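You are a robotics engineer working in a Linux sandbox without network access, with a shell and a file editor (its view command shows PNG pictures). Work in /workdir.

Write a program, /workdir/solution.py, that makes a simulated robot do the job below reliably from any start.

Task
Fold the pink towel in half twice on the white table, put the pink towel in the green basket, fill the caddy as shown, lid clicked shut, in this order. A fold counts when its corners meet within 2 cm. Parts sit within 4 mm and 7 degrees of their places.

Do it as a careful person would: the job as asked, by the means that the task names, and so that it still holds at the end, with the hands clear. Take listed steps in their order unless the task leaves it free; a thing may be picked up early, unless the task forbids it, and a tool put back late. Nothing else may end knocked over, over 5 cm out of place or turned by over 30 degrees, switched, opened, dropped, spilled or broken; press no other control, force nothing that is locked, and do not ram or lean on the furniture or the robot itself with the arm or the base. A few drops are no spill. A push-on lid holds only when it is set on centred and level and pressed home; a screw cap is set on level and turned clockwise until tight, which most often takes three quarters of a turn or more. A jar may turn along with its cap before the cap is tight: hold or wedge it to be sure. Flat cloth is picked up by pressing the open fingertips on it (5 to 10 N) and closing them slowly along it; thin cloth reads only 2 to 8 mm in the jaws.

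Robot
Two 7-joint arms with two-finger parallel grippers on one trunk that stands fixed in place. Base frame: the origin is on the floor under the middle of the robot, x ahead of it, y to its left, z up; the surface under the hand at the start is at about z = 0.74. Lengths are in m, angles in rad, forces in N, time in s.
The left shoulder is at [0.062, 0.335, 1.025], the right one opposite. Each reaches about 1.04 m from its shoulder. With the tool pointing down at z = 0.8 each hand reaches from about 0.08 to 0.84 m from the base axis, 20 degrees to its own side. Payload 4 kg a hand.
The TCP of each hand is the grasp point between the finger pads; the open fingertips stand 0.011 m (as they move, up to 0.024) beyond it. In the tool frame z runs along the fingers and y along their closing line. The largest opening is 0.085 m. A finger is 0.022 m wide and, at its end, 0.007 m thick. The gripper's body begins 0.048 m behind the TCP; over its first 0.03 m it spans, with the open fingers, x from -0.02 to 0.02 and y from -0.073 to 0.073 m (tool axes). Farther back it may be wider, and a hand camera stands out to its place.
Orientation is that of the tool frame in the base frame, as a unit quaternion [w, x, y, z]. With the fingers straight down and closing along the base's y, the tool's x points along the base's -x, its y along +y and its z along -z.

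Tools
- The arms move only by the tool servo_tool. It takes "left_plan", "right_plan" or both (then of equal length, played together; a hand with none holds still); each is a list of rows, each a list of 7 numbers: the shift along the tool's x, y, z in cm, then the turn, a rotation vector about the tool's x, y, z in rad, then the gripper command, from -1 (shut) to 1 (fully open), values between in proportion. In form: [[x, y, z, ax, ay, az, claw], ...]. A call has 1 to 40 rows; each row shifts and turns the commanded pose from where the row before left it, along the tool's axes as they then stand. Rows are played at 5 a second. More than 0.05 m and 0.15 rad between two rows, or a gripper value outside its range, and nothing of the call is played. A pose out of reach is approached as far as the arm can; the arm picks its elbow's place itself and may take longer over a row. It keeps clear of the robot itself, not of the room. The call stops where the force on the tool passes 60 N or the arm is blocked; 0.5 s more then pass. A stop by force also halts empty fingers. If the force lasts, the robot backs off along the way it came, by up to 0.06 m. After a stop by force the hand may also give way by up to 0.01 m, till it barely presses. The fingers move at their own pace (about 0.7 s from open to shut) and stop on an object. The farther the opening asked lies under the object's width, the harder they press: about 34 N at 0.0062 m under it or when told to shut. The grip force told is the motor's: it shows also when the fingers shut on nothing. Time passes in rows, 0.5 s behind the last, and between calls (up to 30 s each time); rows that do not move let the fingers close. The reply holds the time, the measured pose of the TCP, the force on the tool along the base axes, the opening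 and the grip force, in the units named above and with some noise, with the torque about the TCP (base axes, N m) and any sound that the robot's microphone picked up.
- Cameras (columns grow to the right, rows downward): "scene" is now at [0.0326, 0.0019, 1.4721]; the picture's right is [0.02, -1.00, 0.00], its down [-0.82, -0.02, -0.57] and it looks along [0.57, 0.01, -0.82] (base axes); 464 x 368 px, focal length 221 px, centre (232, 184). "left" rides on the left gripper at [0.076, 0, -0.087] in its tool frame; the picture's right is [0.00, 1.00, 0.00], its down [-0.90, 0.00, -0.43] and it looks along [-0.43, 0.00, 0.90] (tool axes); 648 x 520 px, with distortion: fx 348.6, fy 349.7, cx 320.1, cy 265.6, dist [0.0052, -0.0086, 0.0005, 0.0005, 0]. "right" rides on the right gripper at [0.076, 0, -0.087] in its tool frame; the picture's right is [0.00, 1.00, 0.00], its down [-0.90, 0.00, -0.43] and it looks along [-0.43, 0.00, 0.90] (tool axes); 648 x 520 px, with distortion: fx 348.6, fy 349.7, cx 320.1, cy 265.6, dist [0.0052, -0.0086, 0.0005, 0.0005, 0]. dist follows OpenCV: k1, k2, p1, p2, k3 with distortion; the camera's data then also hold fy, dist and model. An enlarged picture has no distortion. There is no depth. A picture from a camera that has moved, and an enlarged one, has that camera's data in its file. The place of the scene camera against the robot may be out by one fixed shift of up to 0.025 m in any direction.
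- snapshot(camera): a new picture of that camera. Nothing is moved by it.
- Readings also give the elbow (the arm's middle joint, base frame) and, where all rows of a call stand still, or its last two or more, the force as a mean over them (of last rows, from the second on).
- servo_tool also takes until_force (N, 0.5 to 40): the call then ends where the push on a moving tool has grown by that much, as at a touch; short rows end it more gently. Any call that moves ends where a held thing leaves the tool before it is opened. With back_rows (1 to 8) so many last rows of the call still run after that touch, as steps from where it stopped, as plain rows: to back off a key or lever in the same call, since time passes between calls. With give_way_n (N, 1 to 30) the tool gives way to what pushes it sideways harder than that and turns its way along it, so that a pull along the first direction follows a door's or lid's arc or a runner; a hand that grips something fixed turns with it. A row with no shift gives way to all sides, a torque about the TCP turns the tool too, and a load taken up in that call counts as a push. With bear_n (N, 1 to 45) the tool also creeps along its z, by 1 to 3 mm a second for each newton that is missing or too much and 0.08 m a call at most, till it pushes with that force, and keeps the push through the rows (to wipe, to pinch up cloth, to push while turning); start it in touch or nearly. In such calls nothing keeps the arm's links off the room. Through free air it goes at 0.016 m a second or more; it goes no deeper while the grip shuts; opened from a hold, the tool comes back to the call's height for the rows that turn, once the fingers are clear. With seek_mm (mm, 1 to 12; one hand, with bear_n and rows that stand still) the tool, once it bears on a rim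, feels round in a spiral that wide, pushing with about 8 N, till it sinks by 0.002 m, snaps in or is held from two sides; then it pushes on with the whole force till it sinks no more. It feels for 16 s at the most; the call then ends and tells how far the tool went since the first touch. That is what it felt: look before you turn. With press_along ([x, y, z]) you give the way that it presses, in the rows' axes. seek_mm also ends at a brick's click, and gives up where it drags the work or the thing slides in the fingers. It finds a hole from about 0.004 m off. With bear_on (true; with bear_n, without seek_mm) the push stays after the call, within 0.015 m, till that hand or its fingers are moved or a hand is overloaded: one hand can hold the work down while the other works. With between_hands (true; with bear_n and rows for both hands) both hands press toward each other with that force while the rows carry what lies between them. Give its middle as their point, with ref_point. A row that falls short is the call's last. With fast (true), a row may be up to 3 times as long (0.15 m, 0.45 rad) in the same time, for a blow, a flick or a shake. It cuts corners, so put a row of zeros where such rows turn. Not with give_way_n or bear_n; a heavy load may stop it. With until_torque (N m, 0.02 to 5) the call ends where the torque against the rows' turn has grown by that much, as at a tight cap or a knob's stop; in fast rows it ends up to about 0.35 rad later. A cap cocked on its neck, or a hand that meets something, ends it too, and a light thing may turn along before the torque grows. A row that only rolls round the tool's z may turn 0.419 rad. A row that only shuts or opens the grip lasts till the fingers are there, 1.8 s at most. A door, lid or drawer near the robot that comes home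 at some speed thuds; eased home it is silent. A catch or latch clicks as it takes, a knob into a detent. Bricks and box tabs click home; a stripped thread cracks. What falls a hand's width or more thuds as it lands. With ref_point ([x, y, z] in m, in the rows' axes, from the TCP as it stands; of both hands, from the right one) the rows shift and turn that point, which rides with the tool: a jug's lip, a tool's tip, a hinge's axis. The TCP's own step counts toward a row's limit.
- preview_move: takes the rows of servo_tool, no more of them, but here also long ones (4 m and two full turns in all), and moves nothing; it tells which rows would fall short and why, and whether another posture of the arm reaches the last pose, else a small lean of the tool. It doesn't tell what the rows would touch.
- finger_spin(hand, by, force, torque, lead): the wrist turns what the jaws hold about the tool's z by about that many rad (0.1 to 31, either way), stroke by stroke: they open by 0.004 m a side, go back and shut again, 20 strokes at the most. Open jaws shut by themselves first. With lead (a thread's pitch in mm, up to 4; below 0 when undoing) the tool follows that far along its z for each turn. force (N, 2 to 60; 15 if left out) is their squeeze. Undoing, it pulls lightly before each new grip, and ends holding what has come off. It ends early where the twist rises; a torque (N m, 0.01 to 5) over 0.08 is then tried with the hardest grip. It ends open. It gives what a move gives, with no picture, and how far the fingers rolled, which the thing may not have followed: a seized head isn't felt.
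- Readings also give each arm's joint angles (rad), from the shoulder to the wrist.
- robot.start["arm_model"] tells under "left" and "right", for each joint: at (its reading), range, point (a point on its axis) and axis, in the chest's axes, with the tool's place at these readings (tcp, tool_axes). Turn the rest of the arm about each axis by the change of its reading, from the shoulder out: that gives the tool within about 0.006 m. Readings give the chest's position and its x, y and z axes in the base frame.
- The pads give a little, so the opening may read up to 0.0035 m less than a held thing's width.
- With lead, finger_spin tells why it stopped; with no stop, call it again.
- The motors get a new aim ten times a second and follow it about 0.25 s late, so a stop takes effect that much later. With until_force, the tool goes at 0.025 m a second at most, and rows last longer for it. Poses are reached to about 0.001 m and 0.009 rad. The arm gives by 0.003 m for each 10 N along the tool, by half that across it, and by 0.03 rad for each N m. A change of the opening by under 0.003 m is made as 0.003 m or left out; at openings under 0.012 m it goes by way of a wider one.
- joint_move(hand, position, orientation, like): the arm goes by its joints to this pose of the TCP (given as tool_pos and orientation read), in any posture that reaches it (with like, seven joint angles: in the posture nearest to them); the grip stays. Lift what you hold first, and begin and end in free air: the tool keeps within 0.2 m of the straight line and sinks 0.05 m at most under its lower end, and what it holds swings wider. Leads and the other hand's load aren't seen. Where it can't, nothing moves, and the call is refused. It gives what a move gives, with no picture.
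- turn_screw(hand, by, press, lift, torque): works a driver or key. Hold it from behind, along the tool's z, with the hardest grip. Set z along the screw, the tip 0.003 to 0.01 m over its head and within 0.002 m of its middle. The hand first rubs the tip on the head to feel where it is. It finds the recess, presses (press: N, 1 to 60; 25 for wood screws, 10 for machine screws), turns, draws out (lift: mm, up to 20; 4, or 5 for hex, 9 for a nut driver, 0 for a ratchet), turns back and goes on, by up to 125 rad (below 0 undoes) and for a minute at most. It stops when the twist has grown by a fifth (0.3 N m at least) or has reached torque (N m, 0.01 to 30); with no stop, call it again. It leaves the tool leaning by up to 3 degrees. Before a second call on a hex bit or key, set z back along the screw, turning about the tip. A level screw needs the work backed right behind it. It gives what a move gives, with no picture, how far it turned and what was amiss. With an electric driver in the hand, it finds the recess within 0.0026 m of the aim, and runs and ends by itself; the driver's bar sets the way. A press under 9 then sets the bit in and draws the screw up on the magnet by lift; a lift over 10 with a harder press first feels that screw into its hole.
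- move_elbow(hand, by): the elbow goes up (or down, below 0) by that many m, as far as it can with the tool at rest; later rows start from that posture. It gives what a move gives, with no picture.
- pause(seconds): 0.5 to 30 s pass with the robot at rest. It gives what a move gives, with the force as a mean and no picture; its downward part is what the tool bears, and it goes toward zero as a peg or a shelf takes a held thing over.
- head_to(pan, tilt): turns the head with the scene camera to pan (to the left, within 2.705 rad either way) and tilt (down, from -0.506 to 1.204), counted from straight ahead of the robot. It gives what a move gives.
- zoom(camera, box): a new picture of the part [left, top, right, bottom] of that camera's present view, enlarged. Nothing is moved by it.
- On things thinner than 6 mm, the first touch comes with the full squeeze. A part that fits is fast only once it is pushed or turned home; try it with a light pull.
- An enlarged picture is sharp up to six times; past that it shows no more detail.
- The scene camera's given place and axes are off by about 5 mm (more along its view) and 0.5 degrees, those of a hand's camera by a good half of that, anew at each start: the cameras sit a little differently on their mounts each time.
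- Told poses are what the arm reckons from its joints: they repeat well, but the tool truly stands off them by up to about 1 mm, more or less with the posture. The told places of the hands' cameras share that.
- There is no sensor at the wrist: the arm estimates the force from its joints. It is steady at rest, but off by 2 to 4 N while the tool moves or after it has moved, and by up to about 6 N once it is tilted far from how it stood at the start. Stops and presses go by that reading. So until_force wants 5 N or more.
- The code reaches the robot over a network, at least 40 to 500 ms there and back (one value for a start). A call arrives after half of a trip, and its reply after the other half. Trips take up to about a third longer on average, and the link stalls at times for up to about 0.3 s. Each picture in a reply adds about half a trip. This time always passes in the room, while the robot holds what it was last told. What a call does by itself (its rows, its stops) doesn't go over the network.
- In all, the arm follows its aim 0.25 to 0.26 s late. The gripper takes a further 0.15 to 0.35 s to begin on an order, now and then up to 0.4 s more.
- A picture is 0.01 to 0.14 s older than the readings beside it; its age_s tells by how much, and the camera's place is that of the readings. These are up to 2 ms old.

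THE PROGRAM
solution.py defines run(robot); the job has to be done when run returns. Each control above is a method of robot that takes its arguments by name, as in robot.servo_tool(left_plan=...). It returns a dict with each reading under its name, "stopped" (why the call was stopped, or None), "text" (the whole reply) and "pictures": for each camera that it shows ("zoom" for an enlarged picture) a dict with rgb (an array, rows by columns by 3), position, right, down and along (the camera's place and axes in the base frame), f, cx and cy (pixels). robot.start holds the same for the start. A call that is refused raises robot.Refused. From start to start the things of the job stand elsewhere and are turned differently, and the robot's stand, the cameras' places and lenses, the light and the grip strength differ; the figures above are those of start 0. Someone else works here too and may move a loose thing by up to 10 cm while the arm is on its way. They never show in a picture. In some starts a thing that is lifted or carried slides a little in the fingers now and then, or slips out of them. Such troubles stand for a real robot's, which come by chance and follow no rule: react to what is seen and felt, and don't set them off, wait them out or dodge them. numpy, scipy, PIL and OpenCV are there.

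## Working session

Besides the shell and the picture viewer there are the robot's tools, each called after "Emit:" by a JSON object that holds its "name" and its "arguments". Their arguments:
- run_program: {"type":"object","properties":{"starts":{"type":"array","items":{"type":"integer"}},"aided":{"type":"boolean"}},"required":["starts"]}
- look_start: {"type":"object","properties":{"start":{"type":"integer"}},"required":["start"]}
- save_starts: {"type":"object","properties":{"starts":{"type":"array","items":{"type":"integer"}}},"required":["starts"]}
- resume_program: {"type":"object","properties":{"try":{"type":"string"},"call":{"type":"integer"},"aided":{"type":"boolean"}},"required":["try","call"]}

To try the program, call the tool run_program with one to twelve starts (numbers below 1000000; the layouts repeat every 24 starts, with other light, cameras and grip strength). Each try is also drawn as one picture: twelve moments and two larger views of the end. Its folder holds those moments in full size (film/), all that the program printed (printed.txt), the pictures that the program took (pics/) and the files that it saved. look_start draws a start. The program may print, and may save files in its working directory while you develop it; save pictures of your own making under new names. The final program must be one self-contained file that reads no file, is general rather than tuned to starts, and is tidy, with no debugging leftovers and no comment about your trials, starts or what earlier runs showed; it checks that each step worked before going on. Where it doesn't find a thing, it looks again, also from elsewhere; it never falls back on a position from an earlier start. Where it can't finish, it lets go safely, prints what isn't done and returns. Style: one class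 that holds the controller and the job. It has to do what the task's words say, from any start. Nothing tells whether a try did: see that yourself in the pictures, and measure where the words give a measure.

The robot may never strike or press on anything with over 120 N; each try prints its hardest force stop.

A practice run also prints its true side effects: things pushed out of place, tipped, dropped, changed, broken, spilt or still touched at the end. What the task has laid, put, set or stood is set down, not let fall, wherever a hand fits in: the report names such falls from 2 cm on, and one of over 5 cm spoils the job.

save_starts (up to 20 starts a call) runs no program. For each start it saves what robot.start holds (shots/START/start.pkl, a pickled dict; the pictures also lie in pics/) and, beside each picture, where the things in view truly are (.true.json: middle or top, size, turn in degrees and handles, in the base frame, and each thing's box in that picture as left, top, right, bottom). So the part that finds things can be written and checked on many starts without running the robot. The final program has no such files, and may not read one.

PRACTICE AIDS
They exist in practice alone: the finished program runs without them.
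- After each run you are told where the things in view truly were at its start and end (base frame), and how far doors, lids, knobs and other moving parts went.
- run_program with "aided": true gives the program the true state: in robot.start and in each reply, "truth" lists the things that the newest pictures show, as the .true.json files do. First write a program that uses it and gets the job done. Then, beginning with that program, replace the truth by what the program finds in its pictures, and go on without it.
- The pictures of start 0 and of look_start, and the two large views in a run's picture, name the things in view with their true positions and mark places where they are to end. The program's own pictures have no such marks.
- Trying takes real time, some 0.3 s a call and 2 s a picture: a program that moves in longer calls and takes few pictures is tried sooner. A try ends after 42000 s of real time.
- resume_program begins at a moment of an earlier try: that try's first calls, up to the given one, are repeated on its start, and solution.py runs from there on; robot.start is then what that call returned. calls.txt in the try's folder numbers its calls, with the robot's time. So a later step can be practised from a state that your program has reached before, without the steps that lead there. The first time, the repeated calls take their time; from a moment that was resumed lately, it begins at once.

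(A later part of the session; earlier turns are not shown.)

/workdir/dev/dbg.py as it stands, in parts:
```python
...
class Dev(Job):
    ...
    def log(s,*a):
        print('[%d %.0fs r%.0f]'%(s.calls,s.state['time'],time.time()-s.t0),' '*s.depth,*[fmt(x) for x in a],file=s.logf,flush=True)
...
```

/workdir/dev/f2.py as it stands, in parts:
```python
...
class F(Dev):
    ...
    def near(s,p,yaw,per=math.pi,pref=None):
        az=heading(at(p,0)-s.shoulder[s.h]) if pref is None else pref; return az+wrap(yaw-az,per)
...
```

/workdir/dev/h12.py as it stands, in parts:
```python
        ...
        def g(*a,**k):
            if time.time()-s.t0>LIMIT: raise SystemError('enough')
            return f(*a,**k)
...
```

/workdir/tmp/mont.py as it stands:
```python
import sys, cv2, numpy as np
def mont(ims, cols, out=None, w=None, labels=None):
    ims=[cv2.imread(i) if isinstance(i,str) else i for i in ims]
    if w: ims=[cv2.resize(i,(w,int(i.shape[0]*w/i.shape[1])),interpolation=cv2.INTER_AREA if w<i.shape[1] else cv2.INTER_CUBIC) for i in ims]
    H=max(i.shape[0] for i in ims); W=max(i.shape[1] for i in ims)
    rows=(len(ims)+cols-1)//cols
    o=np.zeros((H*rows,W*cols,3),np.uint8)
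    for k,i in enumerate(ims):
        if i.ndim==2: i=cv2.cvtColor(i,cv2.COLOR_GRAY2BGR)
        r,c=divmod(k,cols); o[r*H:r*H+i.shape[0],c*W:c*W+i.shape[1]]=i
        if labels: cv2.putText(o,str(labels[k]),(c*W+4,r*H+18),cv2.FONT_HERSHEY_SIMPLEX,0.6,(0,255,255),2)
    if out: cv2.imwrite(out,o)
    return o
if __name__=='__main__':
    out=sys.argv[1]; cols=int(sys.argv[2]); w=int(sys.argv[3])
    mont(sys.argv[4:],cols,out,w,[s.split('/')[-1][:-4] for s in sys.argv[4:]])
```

```bash
cd /workdir; grep -n -A3 "FIRST_FOLD =" tmp/src_ctx1[345]/b2_things.py; grep -n "def fold(" -A32 tmp/src_ctx14/e_towel.py; for d in runs/066*; do grep -h -E '## (flat|fold1|rect|fold2)|gather' $d/log.txt | grep -A4 '## flat' | cut -c1-170; done
```

```text
288:    def fold(self, plan, corners):
289-        """Pinches the towel along its middle, lifts it so that both halves hang, and lays these down on each other."""
290-        def waypoints(place, z, drag, lean=0.0):
291-            return {hand: self.reaching(hand, at(place + aside * across(way(drag)), z), drag + facing, -lean * way(drag))
292-                    for hand, (aside, facing) in plan.hands.items()}
293-
294-        upper, lower = (corners[list(numbers)].mean(0) for numbers in plan.meeting)
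295-        drag, middle = heading(lower - upper) + plan.skew, corners.mean(0)
296-        middle = middle + (((upper + lower) / 2 - middle) @ way(drag) - plan.lead) * way(drag)
297-        self.facing, self.stack = {hand: 0.0 for hand in HANDS}, None
298-        self.take_corners({hand: SimpleNamespace(tip=middle + aside * across(way(drag)), inward=way(drag + facing))
299-                           for hand, (aside, facing) in plan.hands.items()}, GRABS[plan.grab], look=False)
300-        end, length = self.in_lane(*plan.end), plan.hanging
301-        self.carry([waypoints(middle, 0.8, drag), waypoints(middle, 0.78 + length, drag),
302-                    waypoints(end - 1.48 * length * way(plan.drag), 0.77 + length, plan.drag)], 0.02)
303-        self.call("pause", seconds=1.0)
304-        self.carry([waypoints(end - back * length * way(plan.drag), 0.755 + up * length, plan.drag, share * plan.lean)
305-                    for back, up, share in ((1.42, 0.97, 0), (0.97, 0.77, 0.4), (0.58, 0.45, 0.75), (0.2, 0.13, 1), (0, 0, 1))],
306-                   0.02)
307-        starts = {hand: self.pose(hand) for hand in plan.hands}
308-        self.follow({hand: [(place + 0.008 * plan.lean * UP, None, self.gap(hand) + 0.022),
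309-                            (place + 0.008 * plan.lean * UP + 1e-4 * UP, None, None),
310-                            (place + 0.008 * plan.lean * UP + 2e-4 * UP, None, None),
311-                            (place - 0.05 * axes[:, 2], None, None)] for hand, (place, axes) in starts.items()}, step=0.01)
312-        return self.rectangle(end - 0.45 * length * way(plan.drag), plan.shape)
313-
314-    def corner_view(self, corner):
315-        """A picture from straight above a corner of the folded towel."""
316-        place, axes, _ = self.reaching("left", at(corner.tip + [0, 0.075], 0.86), -math.pi / 2, opening=FULL_OPENING)
317-        self.swing("left", place, axes, FULL_OPENING)
318-        self.move("left", place, axes)
319-        return self.picture("left")
320-
[115 280s r2253]  ## flat [0.343 0.138 0.762] [0.614 0.127 0.743] [0.679 -0.111 0.747] [0.342 -0.104 0.747]
[124 302s r2360]      gather (0.0041) ([0.3538 -0.0904 0.7433])
[135 336s r2647]    gather (0.0043) ([0.4395 -0.0231 0.7413])
[147 371s r2991]    gather (0.0043) ([0.4723 -0.0294 0.7418])
[161 411s r3351]  ## flat [0.357 0.129 0.768] [0.673 0.109 0.743] [0.611 -0.138 0.743] [0.333 -0.105 0.744]
[170 437s r3577]      gather (0.0055) ([0.3483 -0.0948 0.7433])
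[181 464s r3960]      gather (0.0096) ([0.4002 -0.0274 0.7443])
[201 515s r4817]      gather (0.0043) ([0.518 -0.0695 0.7455])
[225 584s r5719]      gather (0.0041) ([0.5148 0.0407 0.7402])
--
[263 700s r7778]  ## flat [0.355 0.122 0.763] [0.678 0.124 0.743] [0.68 -0.134 0.743] [0.342 -0.122 0.743]
[107 269s r2276]  ## flat [0.291 0.138 0.743] [0.622 0.109 0.743] [0.604 -0.148 0.746] [0.269 -0.104 0.747]
[107 269s r2276]  ## rect seen-true [5 -0] [4 0] [3 -4] [-0 -10] sides [331 253 341 261]
[114 297s r2420]   gather (0.0064 0.0064) ([0.4565 0.0794 0.7434] [0.4405 -0.0872 0.7432])
[127 337s r2669]  ## fold1 D-A [7 -5 3] C-B [10 -4 7] AB 257
[127 337s r2669]  ## rect seen-true [10 -1] [3 4] [3 -3] [13 -7] sides [170 261 175 263]
--
[244 653s r7159]  ## flat [0.298 0.133 0.744] [0.593 0.127 0.743] [0.602 -0.131 0.743] [0.266 -0.118 0.748]
[253 675s r7354]      gather (0.004) ([0.282 -0.1075 0.7429])
[264 707s r7867]    gather (0.0052) ([0.3797 -0.0348 0.7422])
[277 745s r8257]    gather (0.0056) ([0.4239 -0.011 0.742])
[291 786s r8575]  ## flat [0.288 0.127 0.776] [0.606 0.132 0.743] [0.609 -0.127 0.743] [0.275 -0.107 0.746]
[107 264s r2112]  ## flat [0.402 0.118 0.749] [0.728 0.108 0.743] [0.726 -0.151 0.749] [0.391 -0.125 0.747]
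[107 264s r2112]  ## rect seen-true [5 -3] [1 -2] [1 0] [5 -9] sides [322 249 332 257]
[114 291s r2243]   gather (0.0063 0.0071) ([0.5674 0.0668 0.7436] [0.5609 -0.0996 0.7433])
[127 331s r2506]  ## fold1 D-A [10 -5 1] C-B [12 -6 9] AB 254
[127 331s r2506]  ## rect seen-true [10 -4] [0 1] [1 2] [13 -4] sides [169 258 170 254]
--
[213 588s r5453]  ## flat [0.393 0.122 0.744] [0.722 0.12 0.743] [0.724 -0.137 0.75] [0.389 -0.129 0.748]
[213 588s r5453]  ## rect seen-true [-1 -4] [1 1] [1 2] [3 -5] sides [330 252 333 256]
[220 617s r5757]   gather (0.004 0.0061) ([0.5569 0.0766 0.7433] [0.5562 -0.091 0.7436])
[233 657s r6216]  ## fold1 D-A [13 -6 0] C-B [9 -4 12] AB 258
[233 657s r6216]  ## rect seen-true [14 -4] [1 2] [1 2] [10 -2] sides [168 256 171 255]
[105 299s r2566]  ## flat [0.269 0.29 0.743] [0.599 0.282 0.743] [0.594 0.025 0.75] [0.259 0.046 0.745]
[105 299s r2566]  ## rect seen-true [3 -1] [7 -1] [6 -4] [4 -8] sides [334 251 337 260]
[112 343s r2785]   gather (0.0056 0.0052) ([0.4363 0.2425 0.7442] [0.4298 0.0735 0.744])
[125 385s r3020]  ## fold1 D-A [8 -6 -1] C-B [2 -7 12] AB 255
[125 385s r3020]  ## rect seen-true [14 -2] [6 4] [4 -2] [6 -9] sides [175 261 168 261]
[144 355s r3141]  ## flat [0.391 0.303 0.743] [0.707 0.304 0.75] [0.706 0.048 0.745] [0.375 0.097 0.743]
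[153 381s r3292]      gather (0.0048) ([0.3948 0.1054 0.7435])
[164 413s r3787]    gather (0.0043) ([0.5798 0.1501 0.742])
[177 448s r4471]    gather (0.0043) ([0.5276 0.1513 0.7424])
[194 499s r5198]  ## flat [0.386 0.318 0.755] [0.71 0.312 0.743] [0.709 0.056 0.743] [0.375 0.074 0.751]
[194 499s r5198]  ## rect seen-true [5 -9] [-0 -2] [3 -3] [4 -9] sides [319 245 333 257]
[201 528s r5477]   gather (0.0043 0.0041) ([0.5491 0.2677 0.7434] [0.5446 0.1009 0.7432])
[214 570s r5936]  ## fold1 D-A [12 -4 0] C-B [17 3 0] AB 259
[214 570s r5936]  ## rect seen-true [13 -4] [1 0] [4 -3] [21 0] sides [169 253 164 255]
--
[314 827s r8965]  ## flat [0.391 0.317 0.746] [0.716 0.304 0.754] [0.715 0.048 0.743] [0.378 0.072 0.743]
[314 827s r8965]  ## rect seen-true [6 -5] [2 4] [-0 2] [5 -5] sides [322 245 332 258]
[321 856s r9076]   gather (0.0064 0.0052) ([0.5555 0.2684 0.7434] [0.5487 0.1013 0.7433])
[334 895s r9312]  ## fold1 D-A [9 -6 17] C-B [6 -11 5] AB 250
[334 895s r9312]  ## rect seen-true [12 -2] [3 4] [1 3] [7 -8] sides [168 254 169 256]
[84 227s r2222]  ## flat [0.277 0.209 0.764] [0.592 0.196 0.75] [0.595 -0.059 0.746] [0.266 -0.007 0.743]
[93 255s r2408]      gather (0.0051) ([0.2807 0.0017 0.7429])
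[103 284s r2691]    gather (0.0044) ([0.3913 0.015 0.742])
[115 320s r3060]    gather (0.0044) ([0.4154 0.0464 0.7441])
[131 370s r3511]  ## flat [0.258 0.202 0.743] [0.581 0.211 0.743] [0.594 -0.048 0.745] [0.256 -0.044 0.743]
[131 370s r3511]  ## rect seen-true [3 -11] [1 -5] [1 -1] [9 -11] sides [321 246 330 255]
[138 399s r3753]   gather (0.0061 0.004) ([0.4222 0.1564 0.7433] [0.4261 -0.0102 0.7436])
[152 443s r4234]  ## fold1 D-A [12 -4 1] C-B [6 -7 6] AB 254
[152 443s r4234]  ## rect seen-true [11 -5] [-1 -1] [1 3] [7 -4] sides [169 255 165 254]
[265 637s r6768]  ## flat [0.392 0.078 0.744] [0.717 0.079 0.747] [0.728 -0.179 0.746] [0.393 -0.17 0.743]
[265 637s r6768]  ## rect seen-true [5 -6] [2 0] [5 -4] [1 -5] sides [323 248 339 262]
[272 664s r7013]   gather (0.004 0.0043) ([0.56 0.0325 0.7439] [0.5596 -0.1357 0.7435])
[285 701s r7452]  ## fold1 D-A [6 1 11] C-B [10 -1 10] AB 256
[285 701s r7452]  ## rect seen-true [8 4] [2 3] [3 -0] [13 -1] sides [174 261 165 262]
```

```bash
cd /workdir; grep -n -B3 -A3 -i "lead" tmp/src_ctx14/b2_things.py tmp/src_ctx14/e_towel.py | grep -v '^--' | cut -c1-220 | head -40; for s in 18 17 0 22 13; do grep -h -E '## (flat|fold1|fold2)|gather' runs/073_start$s/log.txt | grep -A4 '## flat' | cut -c1-170; done
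```

```text
tmp/src_ctx14/b2_things.py-118-QUARTERED = SimpleNamespace(size=np.array([0.17, 0.125]), level=0.754, slack=0.25)
tmp/src_ctx14/b2_things.py-119-
tmp/src_ctx14/b2_things.py-120-# The folds. meeting: the corners of the half that ends on top, and those that come under them; hands: how far to the
tmp/src_ctx14/b2_things.py:121:# side each one pinches, and where its camera faces; lead and skew: how far the pinch is shifted and turned, since the
tmp/src_ctx14/b2_things.py-122-# lower layers fall behind round the bend in which they are laid down; hanging: how far the halves hang down; drag,
tmp/src_ctx14/b2_things.py-123-# lean and end: the heading in which they are laid, how the hands lean and where they stop; shape: the result.
tmp/src_ctx14/b2_things.py-124-FOLDS = (
tmp/src_ctx14/b2_things.py-125-    SimpleNamespace(meeting=((2, 3), (0, 1)), hands={"left": (-0.085, -math.pi / 2), "right": (0.085, math.pi / 2)},
tmp/src_ctx14/b2_things.py:126:                    grab="one layer", lead=0.0125, skew=0.0, hanging=0.155, drag=math.pi, lean=0.4, end=(0.07, 0.0),
tmp/src_ctx14/b2_things.py-127-                    shape=HALVED),
tmp/src_ctx14/b2_things.py-128-    SimpleNamespace(meeting=((2,), (3,)), hands={"left": (-0.064, -math.pi / 2)},
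tmp/src_ctx14/b2_things.py:129:                    grab="two layers", lead=0.004, skew=0.0, hanging=0.105, drag=math.pi / 2, lean=0.5, end=(0.125, 0.05),
tmp/src_ctx14/b2_things.py-130-                    shape=QUARTERED))
tmp/src_ctx14/e_towel.py-25-        return self.opening[hand] == 0 and self.gap(hand) > HELD_GAP
tmp/src_ctx14/e_towel.py-26-
tmp/src_ctx14/e_towel.py-27-    def carry(self, waypoints, step=0.035):
tmp/src_ctx14/e_towel.py:28:        """Leads the hands that hold the towel through waypoints, each given by hand, and checks their hold."""
tmp/src_ctx14/e_towel.py-29-        stop = self.follow({hand: [waypoint[hand] for waypoint in waypoints] for hand in waypoints[0]}, step)
tmp/src_ctx14/e_towel.py-30-        if not all(self.holds(hand) for hand in waypoints[0]):
tmp/src_ctx14/e_towel.py-31-            raise RuntimeError("the towel slipped")
tmp/src_ctx14/e_towel.py-293-
tmp/src_ctx14/e_towel.py-294-        upper, lower = (corners[list(numbers)].mean(0) for numbers in plan.meeting)
tmp/src_ctx14/e_towel.py-295-        drag, middle = heading(lower - upper) + plan.skew, corners.mean(0)
tmp/src_ctx14/e_towel.py:296:        middle = middle + (((upper + lower) / 2 - middle) @ way(drag) - plan.lead) * way(drag)
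tmp/src_ctx14/e_towel.py-297-        self.facing, self.stack = {hand: 0.0 for hand in HANDS}, None
tmp/src_ctx14/e_towel.py-298-        self.take_corners({hand: SimpleNamespace(tip=middle + aside * across(way(drag)), inward=way(drag + facing))
tmp/src_ctx14/e_towel.py-299-                           for hand, (aside, facing) in plan.hands.items()}, GRABS[plan.grab], look=False)
[195 473s r2826]  ## flat [0.393 0.446 0.749] [0.72 0.42 0.746] [0.704 0.162 0.743] [0.368 0.2 0.745]
[202 501s r2926]    gather (0.004 0.0056) ([0.5547 0.3894 0.7433] [0.5435 0.2223 0.7439])
[227 576s r3287]  ## fold1 D-A [-5 -6 12] C-B [-4 -7 6] AB 254
[234 605s r3446]    gather (0.0092 0.0092) ([0.5584 0.3627 0.747] [0.5736 0.249 0.7503])
[252 660s r3815]  ## fold2 gap 0.0852 A [45 -111 -168] A-D [16 6 -11]=17 B-C [14 10 6]=17 B-A [-2 1 -6]=2 C-D [0 -3 -23]=3 spread 18
[116 280s r2156]  ## flat [0.282 0.408 0.745] [0.615 0.384 0.743] [0.594 0.127 0.751] [0.261 0.161 0.743]
[123 309s r2257]    gather (0.0039 0.0064) ([0.4505 0.3539 0.7435] [0.4378 0.1877 0.744])
[146 370s r2522]  ## fold1 D-A [-6 -8 2] C-B [-8 2 11] AB 253
[153 400s r2657]    gather (0.0092 0.0112) ([0.4501 0.339 0.7508] [0.4585 0.2214 0.7491])
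[172 452s r2936]  ## fold2 gap 0.0851 A [51 -106 -171] A-D [25 13 -4]=28 B-C [15 6 5]=16 B-A [-7 -3 -4]=8 C-D [3 4 -13]=5 spread 28
[117 289s r1955]  ## flat [0.332 0.135 0.754] [0.656 0.147 0.743] [0.676 -0.111 0.746] [0.339 -0.11 0.749]
[124 317s r2044]    gather (0.0041 0.0043) ([0.4944 0.0907 0.743] [0.5064 -0.0773 0.7424])
[152 408s r2645]      gather (0.0043) ([0.527 -0.0448 0.7402])
[164 440s r2875]    gather (0.0108) ([0.4961 -0.0388 0.741])
[177 478s r3213]    gather (0.0067) ([0.51 -0.0056 0.7436])
[193 525s r3496]  ## flat [0.322 0.127 0.743] [0.644 0.159 0.743] [0.673 -0.098 0.744] [0.337 -0.119 0.747]
[200 553s r3619]    gather (0.0041 0.0041) ([0.4847 0.0949 0.7432] [0.5023 -0.0717 0.7423])
[220 620s r3990]  ## fold1 D-A [-1 -8 4] C-B [-3 -4 6] AB 254
[227 648s r4141]    gather (0.0091 0.0101) ([0.515 0.0563 0.7473] [0.5272 -0.0564 0.7477])
[242 693s r4392]  ## fold2 gap 0.0852 A [50 -108 -165] A-D [18 11 -2]=21 B-C [16 5 5]=17 B-A [-6 -4 -8]=7 C-D [-4 2 -15]=4 spread 24
[86 203s r1701]  ## flat [0.403 0.107 0.745] [0.734 0.104 0.743] [0.734 -0.156 0.748] [0.397 -0.143 0.743]
[93 230s r1813]    gather (0.0044 0.0044) ([0.5677 0.057 0.7437] [0.5706 -0.1095 0.7433])
[113 296s r2136]  ## fold1 D-A [-4 -3 5] C-B [-4 -3 11] AB 257
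[120 324s r2266]    gather (0.0095 0.0095) ([0.5727 0.0359 0.7467] [0.5844 -0.0783 0.7486])
[135 366s r2488]  ## fold2 gap 0.0848 A [44 -110 -167] A-D [15 10 -6]=18 B-C [8 4 6]=9 B-A [-5 -8 -6]=9 C-D [2 -2 -18]=3 spread 18
[130 324s r2092]  ## flat [0.387 0.232 0.753] [0.658 0.212 0.743] [0.718 -0.026 0.748] [0.382 -0.014 0.749]
[137 360s r2256]    gather (0.0065 0.0043) ([0.5485 0.1837 0.7432] [0.5519 0.0162 0.7431])
[157 432s r2543]  ## fold1 D-A [-3 -6 3] C-B [-5 -6 11] AB 254
[164 462s r2676]    gather (0.0096 0.0112) ([0.5492 0.1508 0.7466] [0.5668 0.036 0.7483])
[175 494s r2882]  ## fold2 gap 0.0848 A [90 -48 -180] A-D [29 19 -11]=35 B-C [10 7 5]=12 B-A [-28 -18 5]=33 C-D [-9 -6 -11]=11 spread 45
--
[269 777s r5003]  ## flat [0.388 0.227 0.765] [0.703 0.227 0.744] [0.714 -0.031 0.747] [0.379 -0.008 0.746]
[276 807s r5123]    gather (0.006 0.0043) ([0.5408 0.1765 0.7429] [0.5484 0.0091 0.7432])
[297 880s r5467]  ## fold1 D-A [-12 9 9] C-B [-14 15 12] AB 252
[304 910s r5649]    gather (0.0108 0.012) ([0.551 0.1563 0.748] [0.563 0.0394 0.7483])
[319 955s r5948]  ## fold2 gap 0.0852 A [52 -112 -165] A-D [31 11 -3]=33 B-C [12 -10 1]=16 B-A [-4 -5 -14]=6 C-D [15 16 -18]=22 spread 33
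```

```bash
cd /workdir; ls runs/073_start22/my | sed -n 1,200p | tr '\n' ' '; F=""; for s in 18 17 0 22 13; do F="$F $(ls runs/073_start$s/my/*peek.png | tail -2)"; done; python3 tmp/mont.py tmp/m.png 4 480 $F
```

```text
004_turn_head.pkl 004_turn_head.png 005_sight.pkl 005_sight.png 007_turn_head.pkl 007_turn_head.png 008_sight.pkl 008_sight.png 010_find_basket.pkl 010_find_basket.png 012_find_parts.pkl 012_find_parts.png 014_find_parts.pkl 014_find_parts.png 016_turn_head.pkl 016_turn_head.png 019_lift_towel.pkl 019_lift_towel.png 022_seen_anew.pkl 022_seen_anew.png 030_locate.pkl 030_locate.png 034_close_in.pkl 034_close_in.png 037_still_there.pkl 037_still_there.png 049_trail.pkl 049_trail.png 052_seen_anew.pkl 052_seen_anew.png 059_upper_corner.pkl 059_upper_corner.png 066_seen_anew.pkl 066_seen_anew.png 072_near_corners.pkl 072_near_corners.png 084_rectangle.pkl 084_rectangle.png 086_rectangle.pkl 086_rectangle.png 110_rectangle.pkl 110_rectangle.png 113_rectangle.pkl 113_rectangle.png 131_rectangle.pkl 131_rectangle.png 135_rectangle.pkl 135_rectangle.png 139_corner_view.pkl 139_corner_view.png 141_peek.pkl 141_peek.png 144_find_basket.pkl 144_find_basket.png 159_corner_view.pkl 159_corner_view.png 161_peek.pkl 161_peek.png 167_locate.pkl 167_locate.png 171_measure_caddy.pkl 171_measure_caddy.png 175_measure_caddy.pkl 175_measure_caddy.png 179_measure_caddy.pkl 179_measure_caddy.png 182_find_parts.pkl 182_find_parts.png 184_find_parts.pkl 184_find_parts.png 187_locate.pkl 187_locate.png 192_close_in.pkl 192_close_in.png 195_still_there.pkl 195_still_there.png 200_in_hand.pkl 200_in_hand.png 203_in_hand.pkl 203_in_hand.png 206_in_hand.pkl 206_in_hand.png 209_in_hand.pkl 209_in_hand.png 212_still_there.pkl 212_still_there.png 213_check_seat.pkl 213_check_seat.png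 218_locate.pkl 218_locate.png 223_close_in.pkl 223_close_in.png 226_still_there.pkl 226_still_there.png 231_in_hand.pkl 231_in_hand.png 234_in_hand.pkl 234_in_hand.png 237_in_hand.pkl 237_in_hand.png 240_in_hand.pkl 240_in_hand.png 243_still_there.pkl 243_still_there.png 244_check_seat.pkl 244_check_seat.png 249_locate.pkl 249_locate.png 254_close_in.pkl 254_close_in.png 257_still_there.pkl 257_still_there.png 263_locate.pkl 263_locate.png 268_close_in.pkl 268_close_in.png 271_still_there.pkl 271_still_there.png 276_in_hand.pkl 276_in_hand.png 279_in_hand.pkl 279_in_hand.png 282_in_hand.pkl 282_in_hand.png 285_in_hand.pkl 285_in_hand.png 287_in_hand.pkl 287_in_hand.png 290_in_hand.pkl 290_in_hand.png 292_in_hand.pkl 292_in_hand.png 295_in_hand.pkl 295_in_hand.png 297_in_hand.pkl 297_in_hand.png 300_in_hand.pkl 300_in_hand.png 302_in_hand.pkl 302_in_hand.png 305_in_hand.pkl 305_in_hand.png 307_in_hand.pkl 307_in_hand.png 310_in_hand.pkl 310_in_hand.png 312_in_hand.pkl 312_in_hand.png 315_in_hand.pkl 315_in_hand.png 317_in_hand.pkl 317_in_hand.png 320_in_hand.pkl 320_in_hand.png 332_locate.pkl 332_locate.png 337_close_in.pkl 337_close_in.png 340_still_there.pkl 340_still_there.png 345_in_hand.pkl 345_in_hand.png 348_in_hand.pkl 348_in_hand.png 351_in_hand.pkl 351_in_hand.png 354_in_hand.pkl 354_in_hand.png 357_still_there.pkl 357_still_there.png 358_check_seat.pkl 358_check_seat.png 369_locate.pkl 369_locate.png 374_close_in.pkl 374_close_in.png 377_still_there.pkl 377_still_there.png 382_in_hand.pkl 382_in_hand.png 385_in_hand.pkl 385_in_hand.png 388_in_hand.pkl 388_in_hand.png 391_in_hand.pkl 391_in_hand.png 394_still_there.pkl 394_still_there.png 395_check_seat.pkl 395_check_seat.png 400_locate.pkl 400_locate.png 404_close_in.pkl 404_close_in.png 407_still_there.pkl 407_still_there.png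 412_in_hand.pkl 412_in_hand.png 415_in_hand.pkl 415_in_hand.png 
```

View /workdir/tmp/m.png

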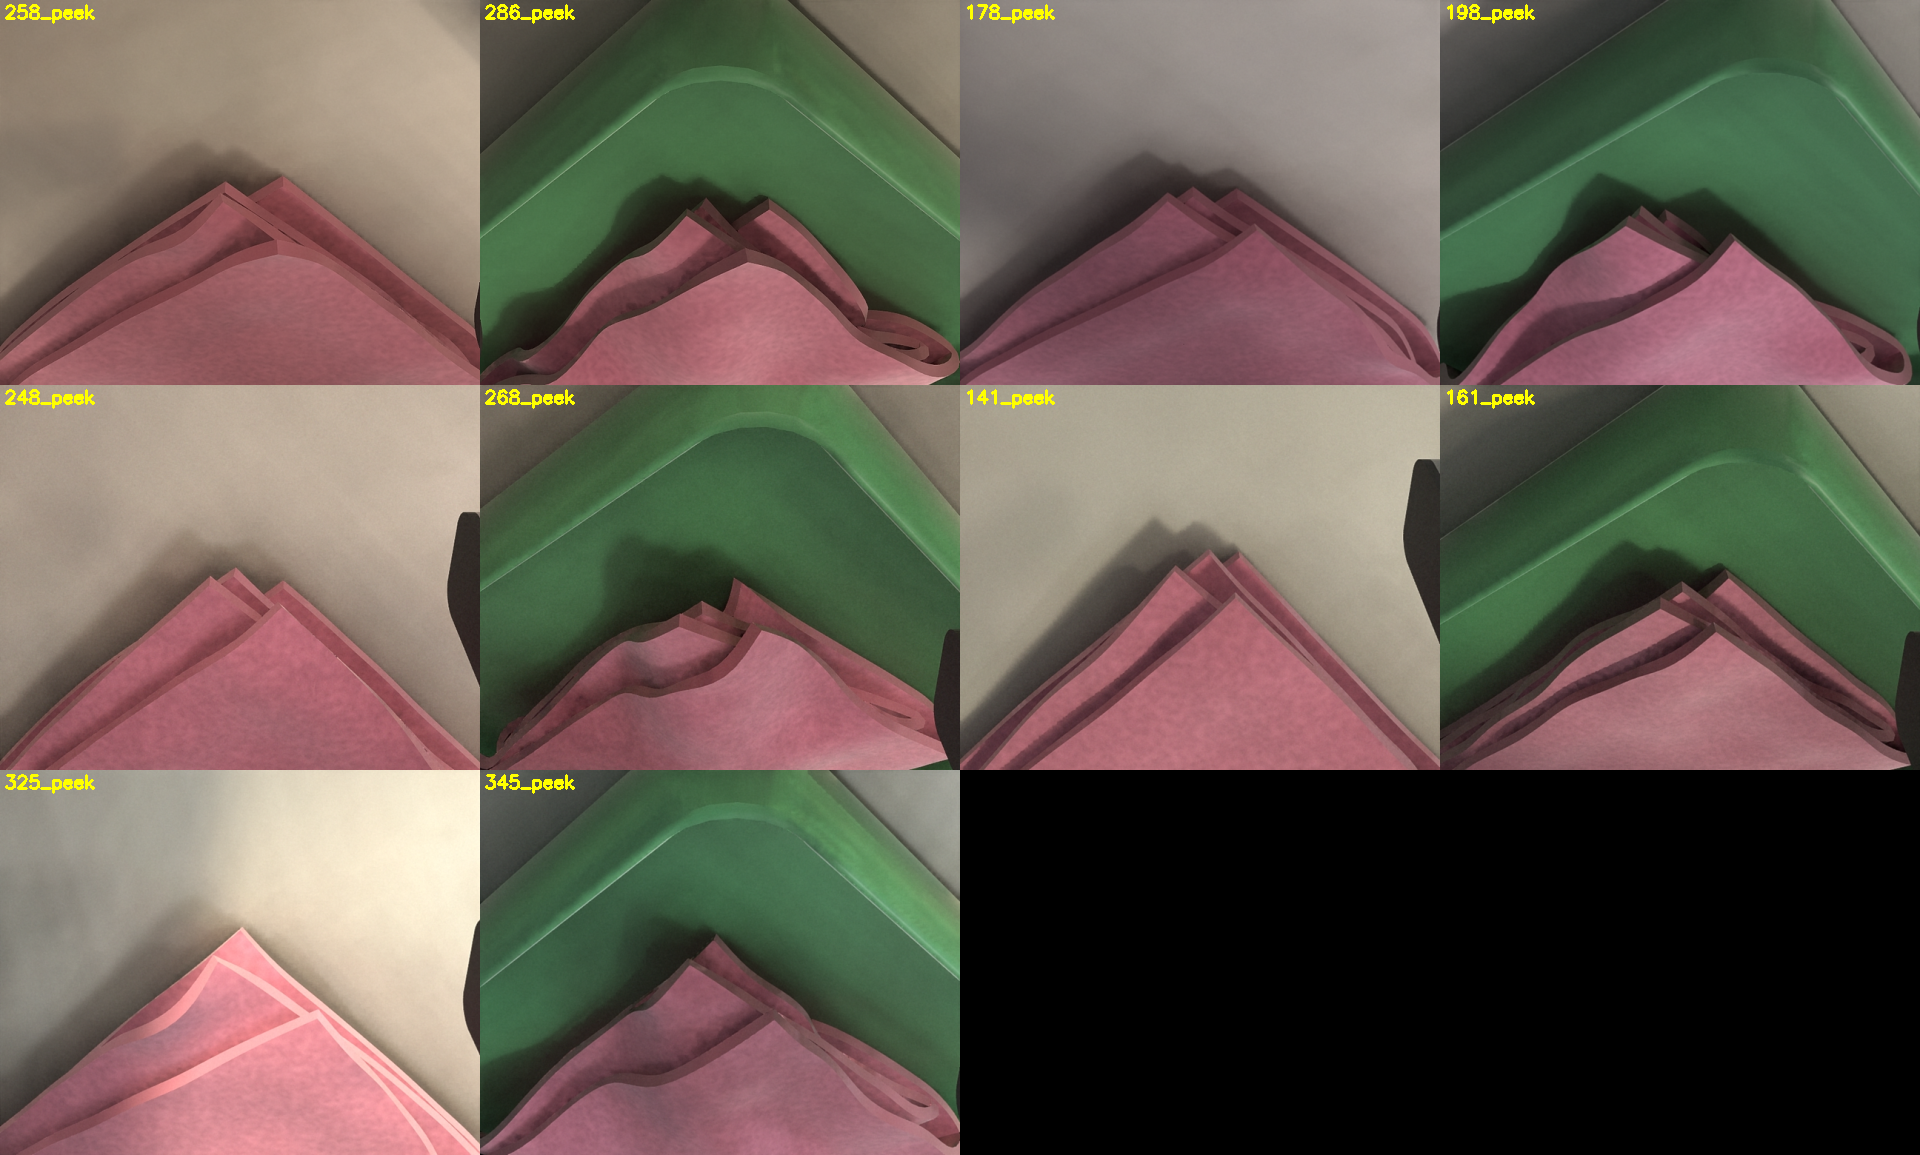

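```bash
cd /workdir; cat > tmp/pin.py <<'E'
import re,glob,sys,numpy as np
def arrs(l): return [np.array([float(x) for x in a.split()]) for a in re.findall(r'\[([-\d.e ]+)\]',l.split('] ',1)[1])]
for d in sorted(sum([glob.glob('runs/%s_*'%r) for r in sys.argv[1:]],[])):
    flat=None
    for l in open(d+'/log.txt'):
        if '## flat' in l: flat=arrs(l); g=None
        elif 'gather (' in l and flat is not None and g is None: g=(arrs(l),re.search(r'gather \(([^)]*)\)',l)[1])
        elif '## fold1' in l and flat is not None and len(g[0])==2:
            A,D,C,B=[x[:2] for x in flat]; e=(D-C)/np.linalg.norm(D-C); n=np.array([e[1],-e[0]])
            a,b=arrs(l)[:2]
            if not d.startswith('runs/066'): a,b=[np.array([-v[1],v[0]]) for v in (a,b)]
            print(d,'far %.0f'%(1000*np.linalg.norm(D-C)),'pinch',[round(1000*(0.169-(D-p[:2])@n)) for p in g[0]],'side',[round(1000*((p[:2]-(C+D)/2)@e)) for p in g[0]],'gaps',g[1],'len',round(1000*(D-A)@n),round(1000*(C-B)@n),'-> long',a[0],b[0],'skew',a[1],b[1]); flat=None
E
python3 tmp/pin.py 066 073
```

```text
runs/066_start12 far 258 pinch [6, 2] side [88, -80] gaps 0.0064 0.0064 len 332 337 -> long 7.0 10.0 skew -5.0 -4.0
runs/066_start21 far 259 pinch [9, 4] side [87, -79] gaps 0.0063 0.0071 len 326 335 -> long 10.0 12.0 skew -5.0 -6.0
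runs/066_start21 far 257 pinch [4, 2] side [86, -81] gaps 0.004 0.0061 len 329 335 -> long 13.0 9.0 skew -6.0 -4.0
runs/066_start23 far 257 pinch [7, 4] side [86, -83] gaps 0.0056 0.0052 len 330 335 -> long 8.0 2.0 skew -6.0 -7.0
runs/066_start3 far 256 pinch [8, 4] side [83, -84] gaps 0.0043 0.0041 len 324 334 -> long 12.0 17.0 skew -4.0 3.0
runs/066_start3 far 256 pinch [9, 2] side [92, -75] gaps 0.0064 0.0052 len 325 337 -> long 9.0 6.0 skew -6.0 -11.0
runs/066_start5 far 259 pinch [8, 3] side [83, -83] gaps 0.0061 0.004 len 323 337 -> long 12.0 6.0 skew -4.0 -7.0
runs/066_start8 far 258 pinch [10, 3] side [89, -79] gaps 0.004 0.0043 len 325 334 -> long 6.0 10.0 skew 1.0 -1.0
runs/073_start0 far 259 pinch [4, 2] side [83, -84] gaps 0.0041 0.0041 len 324 336 -> long 8.0 4.0 skew -1.0 -3.0
runs/073_start13 far 245 pinch [56, 18] side [122, -41] gaps 0.0065 0.0043 len 258 323 -> long 6.0 6.0 skew -3.0 -5.0
runs/073_start13 far 258 pinch [5, 5] side [86, -82] gaps 0.006 0.0043 len 315 334 -> long -9.0 -15.0 skew -12.0 -14.0
runs/073_start17 far 258 pinch [7, 8] side [86, -81] gaps 0.0039 0.0064 len 334 335 -> long 8.0 -2.0 skew -6.0 -8.0
runs/073_start18 far 258 pinch [6, 5] side [88, -79] gaps 0.004 0.0056 len 328 338 -> long 6.0 7.0 skew -5.0 -4.0
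runs/073_start22 far 260 pinch [3, 6] side [83, -83] gaps 0.0044 0.0044 len 331 337 -> long 3.0 3.0 skew -4.0 -4.0
```

```bash
cd /workdir; cat > tmp/pin2.py <<'E'
import re,glob,sys,numpy as np
def arrs(l): return [np.array([float(x) for x in a.split()]) for a in re.findall(r'\[([-\d.e ]+)\]',l.split('] ',1)[1])]
for d in sorted(sum([glob.glob('runs/%s_*'%r) for r in sys.argv[1:]],[])):
    half=None; gs=[]
    for l in open(d+'/log.txt'):
        if 'TOWEL' in l: T=arrs(l)[:4]
        if '## fold1' in l: half=T; gs=[]; f1=l.split('fold1')[1].strip()
        elif 'gather (' in l and half is not None: gs.append((arrs(l),re.search(r'gather \(([^)]*)\)',l)[1]))
        elif '## fold2' in l and half is not None:
            c=np.array(half); o=np.argsort(c[:,0]); near,far=c[o[:2]],c[o[2:]]
            (B,C),(A,D)=near[np.argsort(near[:,2])],far[np.argsort(far[:,2])]
            e=(D-C)[:2]/np.linalg.norm((D-C)[:2]); n=np.array([-e[1],e[0]])
            for g in gs:
              print(d,'off outer',[round(1000*(p-(C+D)/2)[:2]@e) for p in g[0]],'off inner',[round(1000*(p-(A+B)/2)[:2]@e) for p in g[0]],'from edge',[round(1000*(p-(C+D)/2)[:2]@n) for p in g[0]],'tipz',[round(1000*p[2]-740) for p in g[0]],'gaps',g[1])
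            print('      ',f1,'->',l.split('] A-D')[1].strip()); half=None
E
python3 tmp/pin2.py 073 072; grep -E 'gather|##' runs/072*/log.txt runs/071*/log.txt | cut -c1-200; F=""; for s in 18 17 0 22 13; do F="$F $(ls runs/073_start$s/my/*rectangle.png | tail -4)"; done; python3 tmp/mont.py tmp/m.png 4 480 $F
```

```text
runs/072_start21 off outer [1, 2] off inner [-8, -6] from edge [143, 27] tipz [7, 8] gaps 0.0115 0.0111
       D-A [-7 -5 4] C-B [-9 -1 11] AB 254 -> [16 9 -5]=18 B-C [9 3 5]=9 B-A [-5 5 -5]=7 C-D [2 11 -15]=11 spread 18
runs/073_start0 off outer [-2, -1] off inner [-5, -4] from edge [143, 29] tipz [7, 8] gaps 0.0091 0.0101
       D-A [-1 -8 4] C-B [-3 -4 6] AB 254 -> [18 11 -2]=21 B-C [16 5 5]=17 B-A [-6 -4 -8]=7 C-D [-4 2 -15]=4 spread 24
runs/073_start13 off outer [0, 0] off inner [-5, -5] from edge [142, 26] tipz [7, 8] gaps 0.0096 0.0112
       D-A [-3 -6 3] C-B [-5 -6 11] AB 254 -> [29 19 -11]=35 B-C [10 7 5]=12 B-A [-28 -18 5]=33 C-D [-9 -6 -11]=11 spread 45
runs/073_start13 off outer [0, 4] off inner [-12, -9] from edge [131, 14] tipz [8, 8] gaps 0.0108 0.012
       D-A [-12 9 9] C-B [-14 15 12] AB 252 -> [31 11 -3]=33 B-C [12 -10 1]=16 B-A [-4 -5 -14]=6 C-D [15 16 -18]=22 spread 33
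runs/073_start17 off outer [4, 5] off inner [-4, -2] from edge [143, 25] tipz [11, 9] gaps 0.0092 0.0112
       D-A [-6 -8 2] C-B [-8 2 11] AB 253 -> [25 13 -4]=28 B-C [15 6 5]=16 B-A [-7 -3 -4]=8 C-D [3 4 -13]=5 spread 28
runs/073_start18 off outer [3, 2] off inner [-3, -3] from edge [144, 29] tipz [7, 10] gaps 0.0092 0.0092
       D-A [-5 -6 12] C-B [-4 -7 6] AB 254 -> [16 6 -11]=17 B-C [14 10 6]=17 B-A [-2 1 -6]=2 C-D [0 -3 -23]=3 spread 18
runs/073_start22 off outer [3, 2] off inner [-1, -2] from edge [145, 31] tipz [7, 9] gaps 0.0095 0.0095
       D-A [-4 -3 5] C-B [-4 -3 11] AB 257 -> [15 10 -6]=18 B-C [8 4 6]=9 B-A [-5 -8 -6]=9 C-D [2 -2 -18]=3 spread 18
runs/072_start21/log.txt:[2 345s r5]  ## fold1 D-A [5 -8 4] C-B [0 -9 12] AB 255
runs/072_start21/log.txt:[14 381s r184]  ## fold1 D-A [-7 -5 4] C-B [-9 -1 11] AB 254
runs/072_start21/log.txt:[14 381s r184]  ## rect seen-true [-4 -4] [3 1] [-2 -5] [-11 -6] sides [261 175 261 175]
runs/072_start21/log.txt:[21 410s r386]   gather (0.0115 0.0111) ([0.5666 0.0415 0.7466] [0.5748 -0.0741 0.7484])
runs/072_start21/log.txt:[23 412s r450]  ## hang gap 0.0107 ADCB [12 -145 -108] [16 -147 -96] [-6 -147 -98] [4 -137 -110] A-D 6 B-C 0 C-D 1
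runs/072_start21/log.txt:[26 418s r588]  ## leant gap 0.0084 ADCB [34 -149 -91] [37 -162 -53] [3 -147 -100] [10 -144 -98] A-D 3 B-C -2 C-D -2
runs/072_start21/log.txt:[40 456s r804]  ## fold2 gap 0.0853 A [44 -114 -169] A-D [16 9 -5]=18 B-C [9 3 5]=9 B-A [-5 5 -5]=7 C-D [2 11 -15]=11 spread 18
runs/071_start21/log.txt:[2 345s r5]  ## fold1 D-A [5 -8 4] C-B [0 -9 12] AB 255
runs/071_start21/log.txt:[8 363s r170]   gather (0.0111) ([0.591 -0.0209 0.7468])
runs/071_start21/log.txt:[12 371s r289]  ## leant gap 0.0084 ADCB [31 -53 -96] [43 -50 -71] [-15 -12 -111] [11 -38 -106] A-D 13 B-C 6 C-D 2
runs/071_start21/log.txt:[24 415s r500]  ## fold2 gap 0.0853 A [30 -111 -172] A-D [11 -4 -7]=12 B-C [51 -54 0]=74 B-A [-7 -4 -4]=8 C-D [-47 46 -11]=66 spread 77
```

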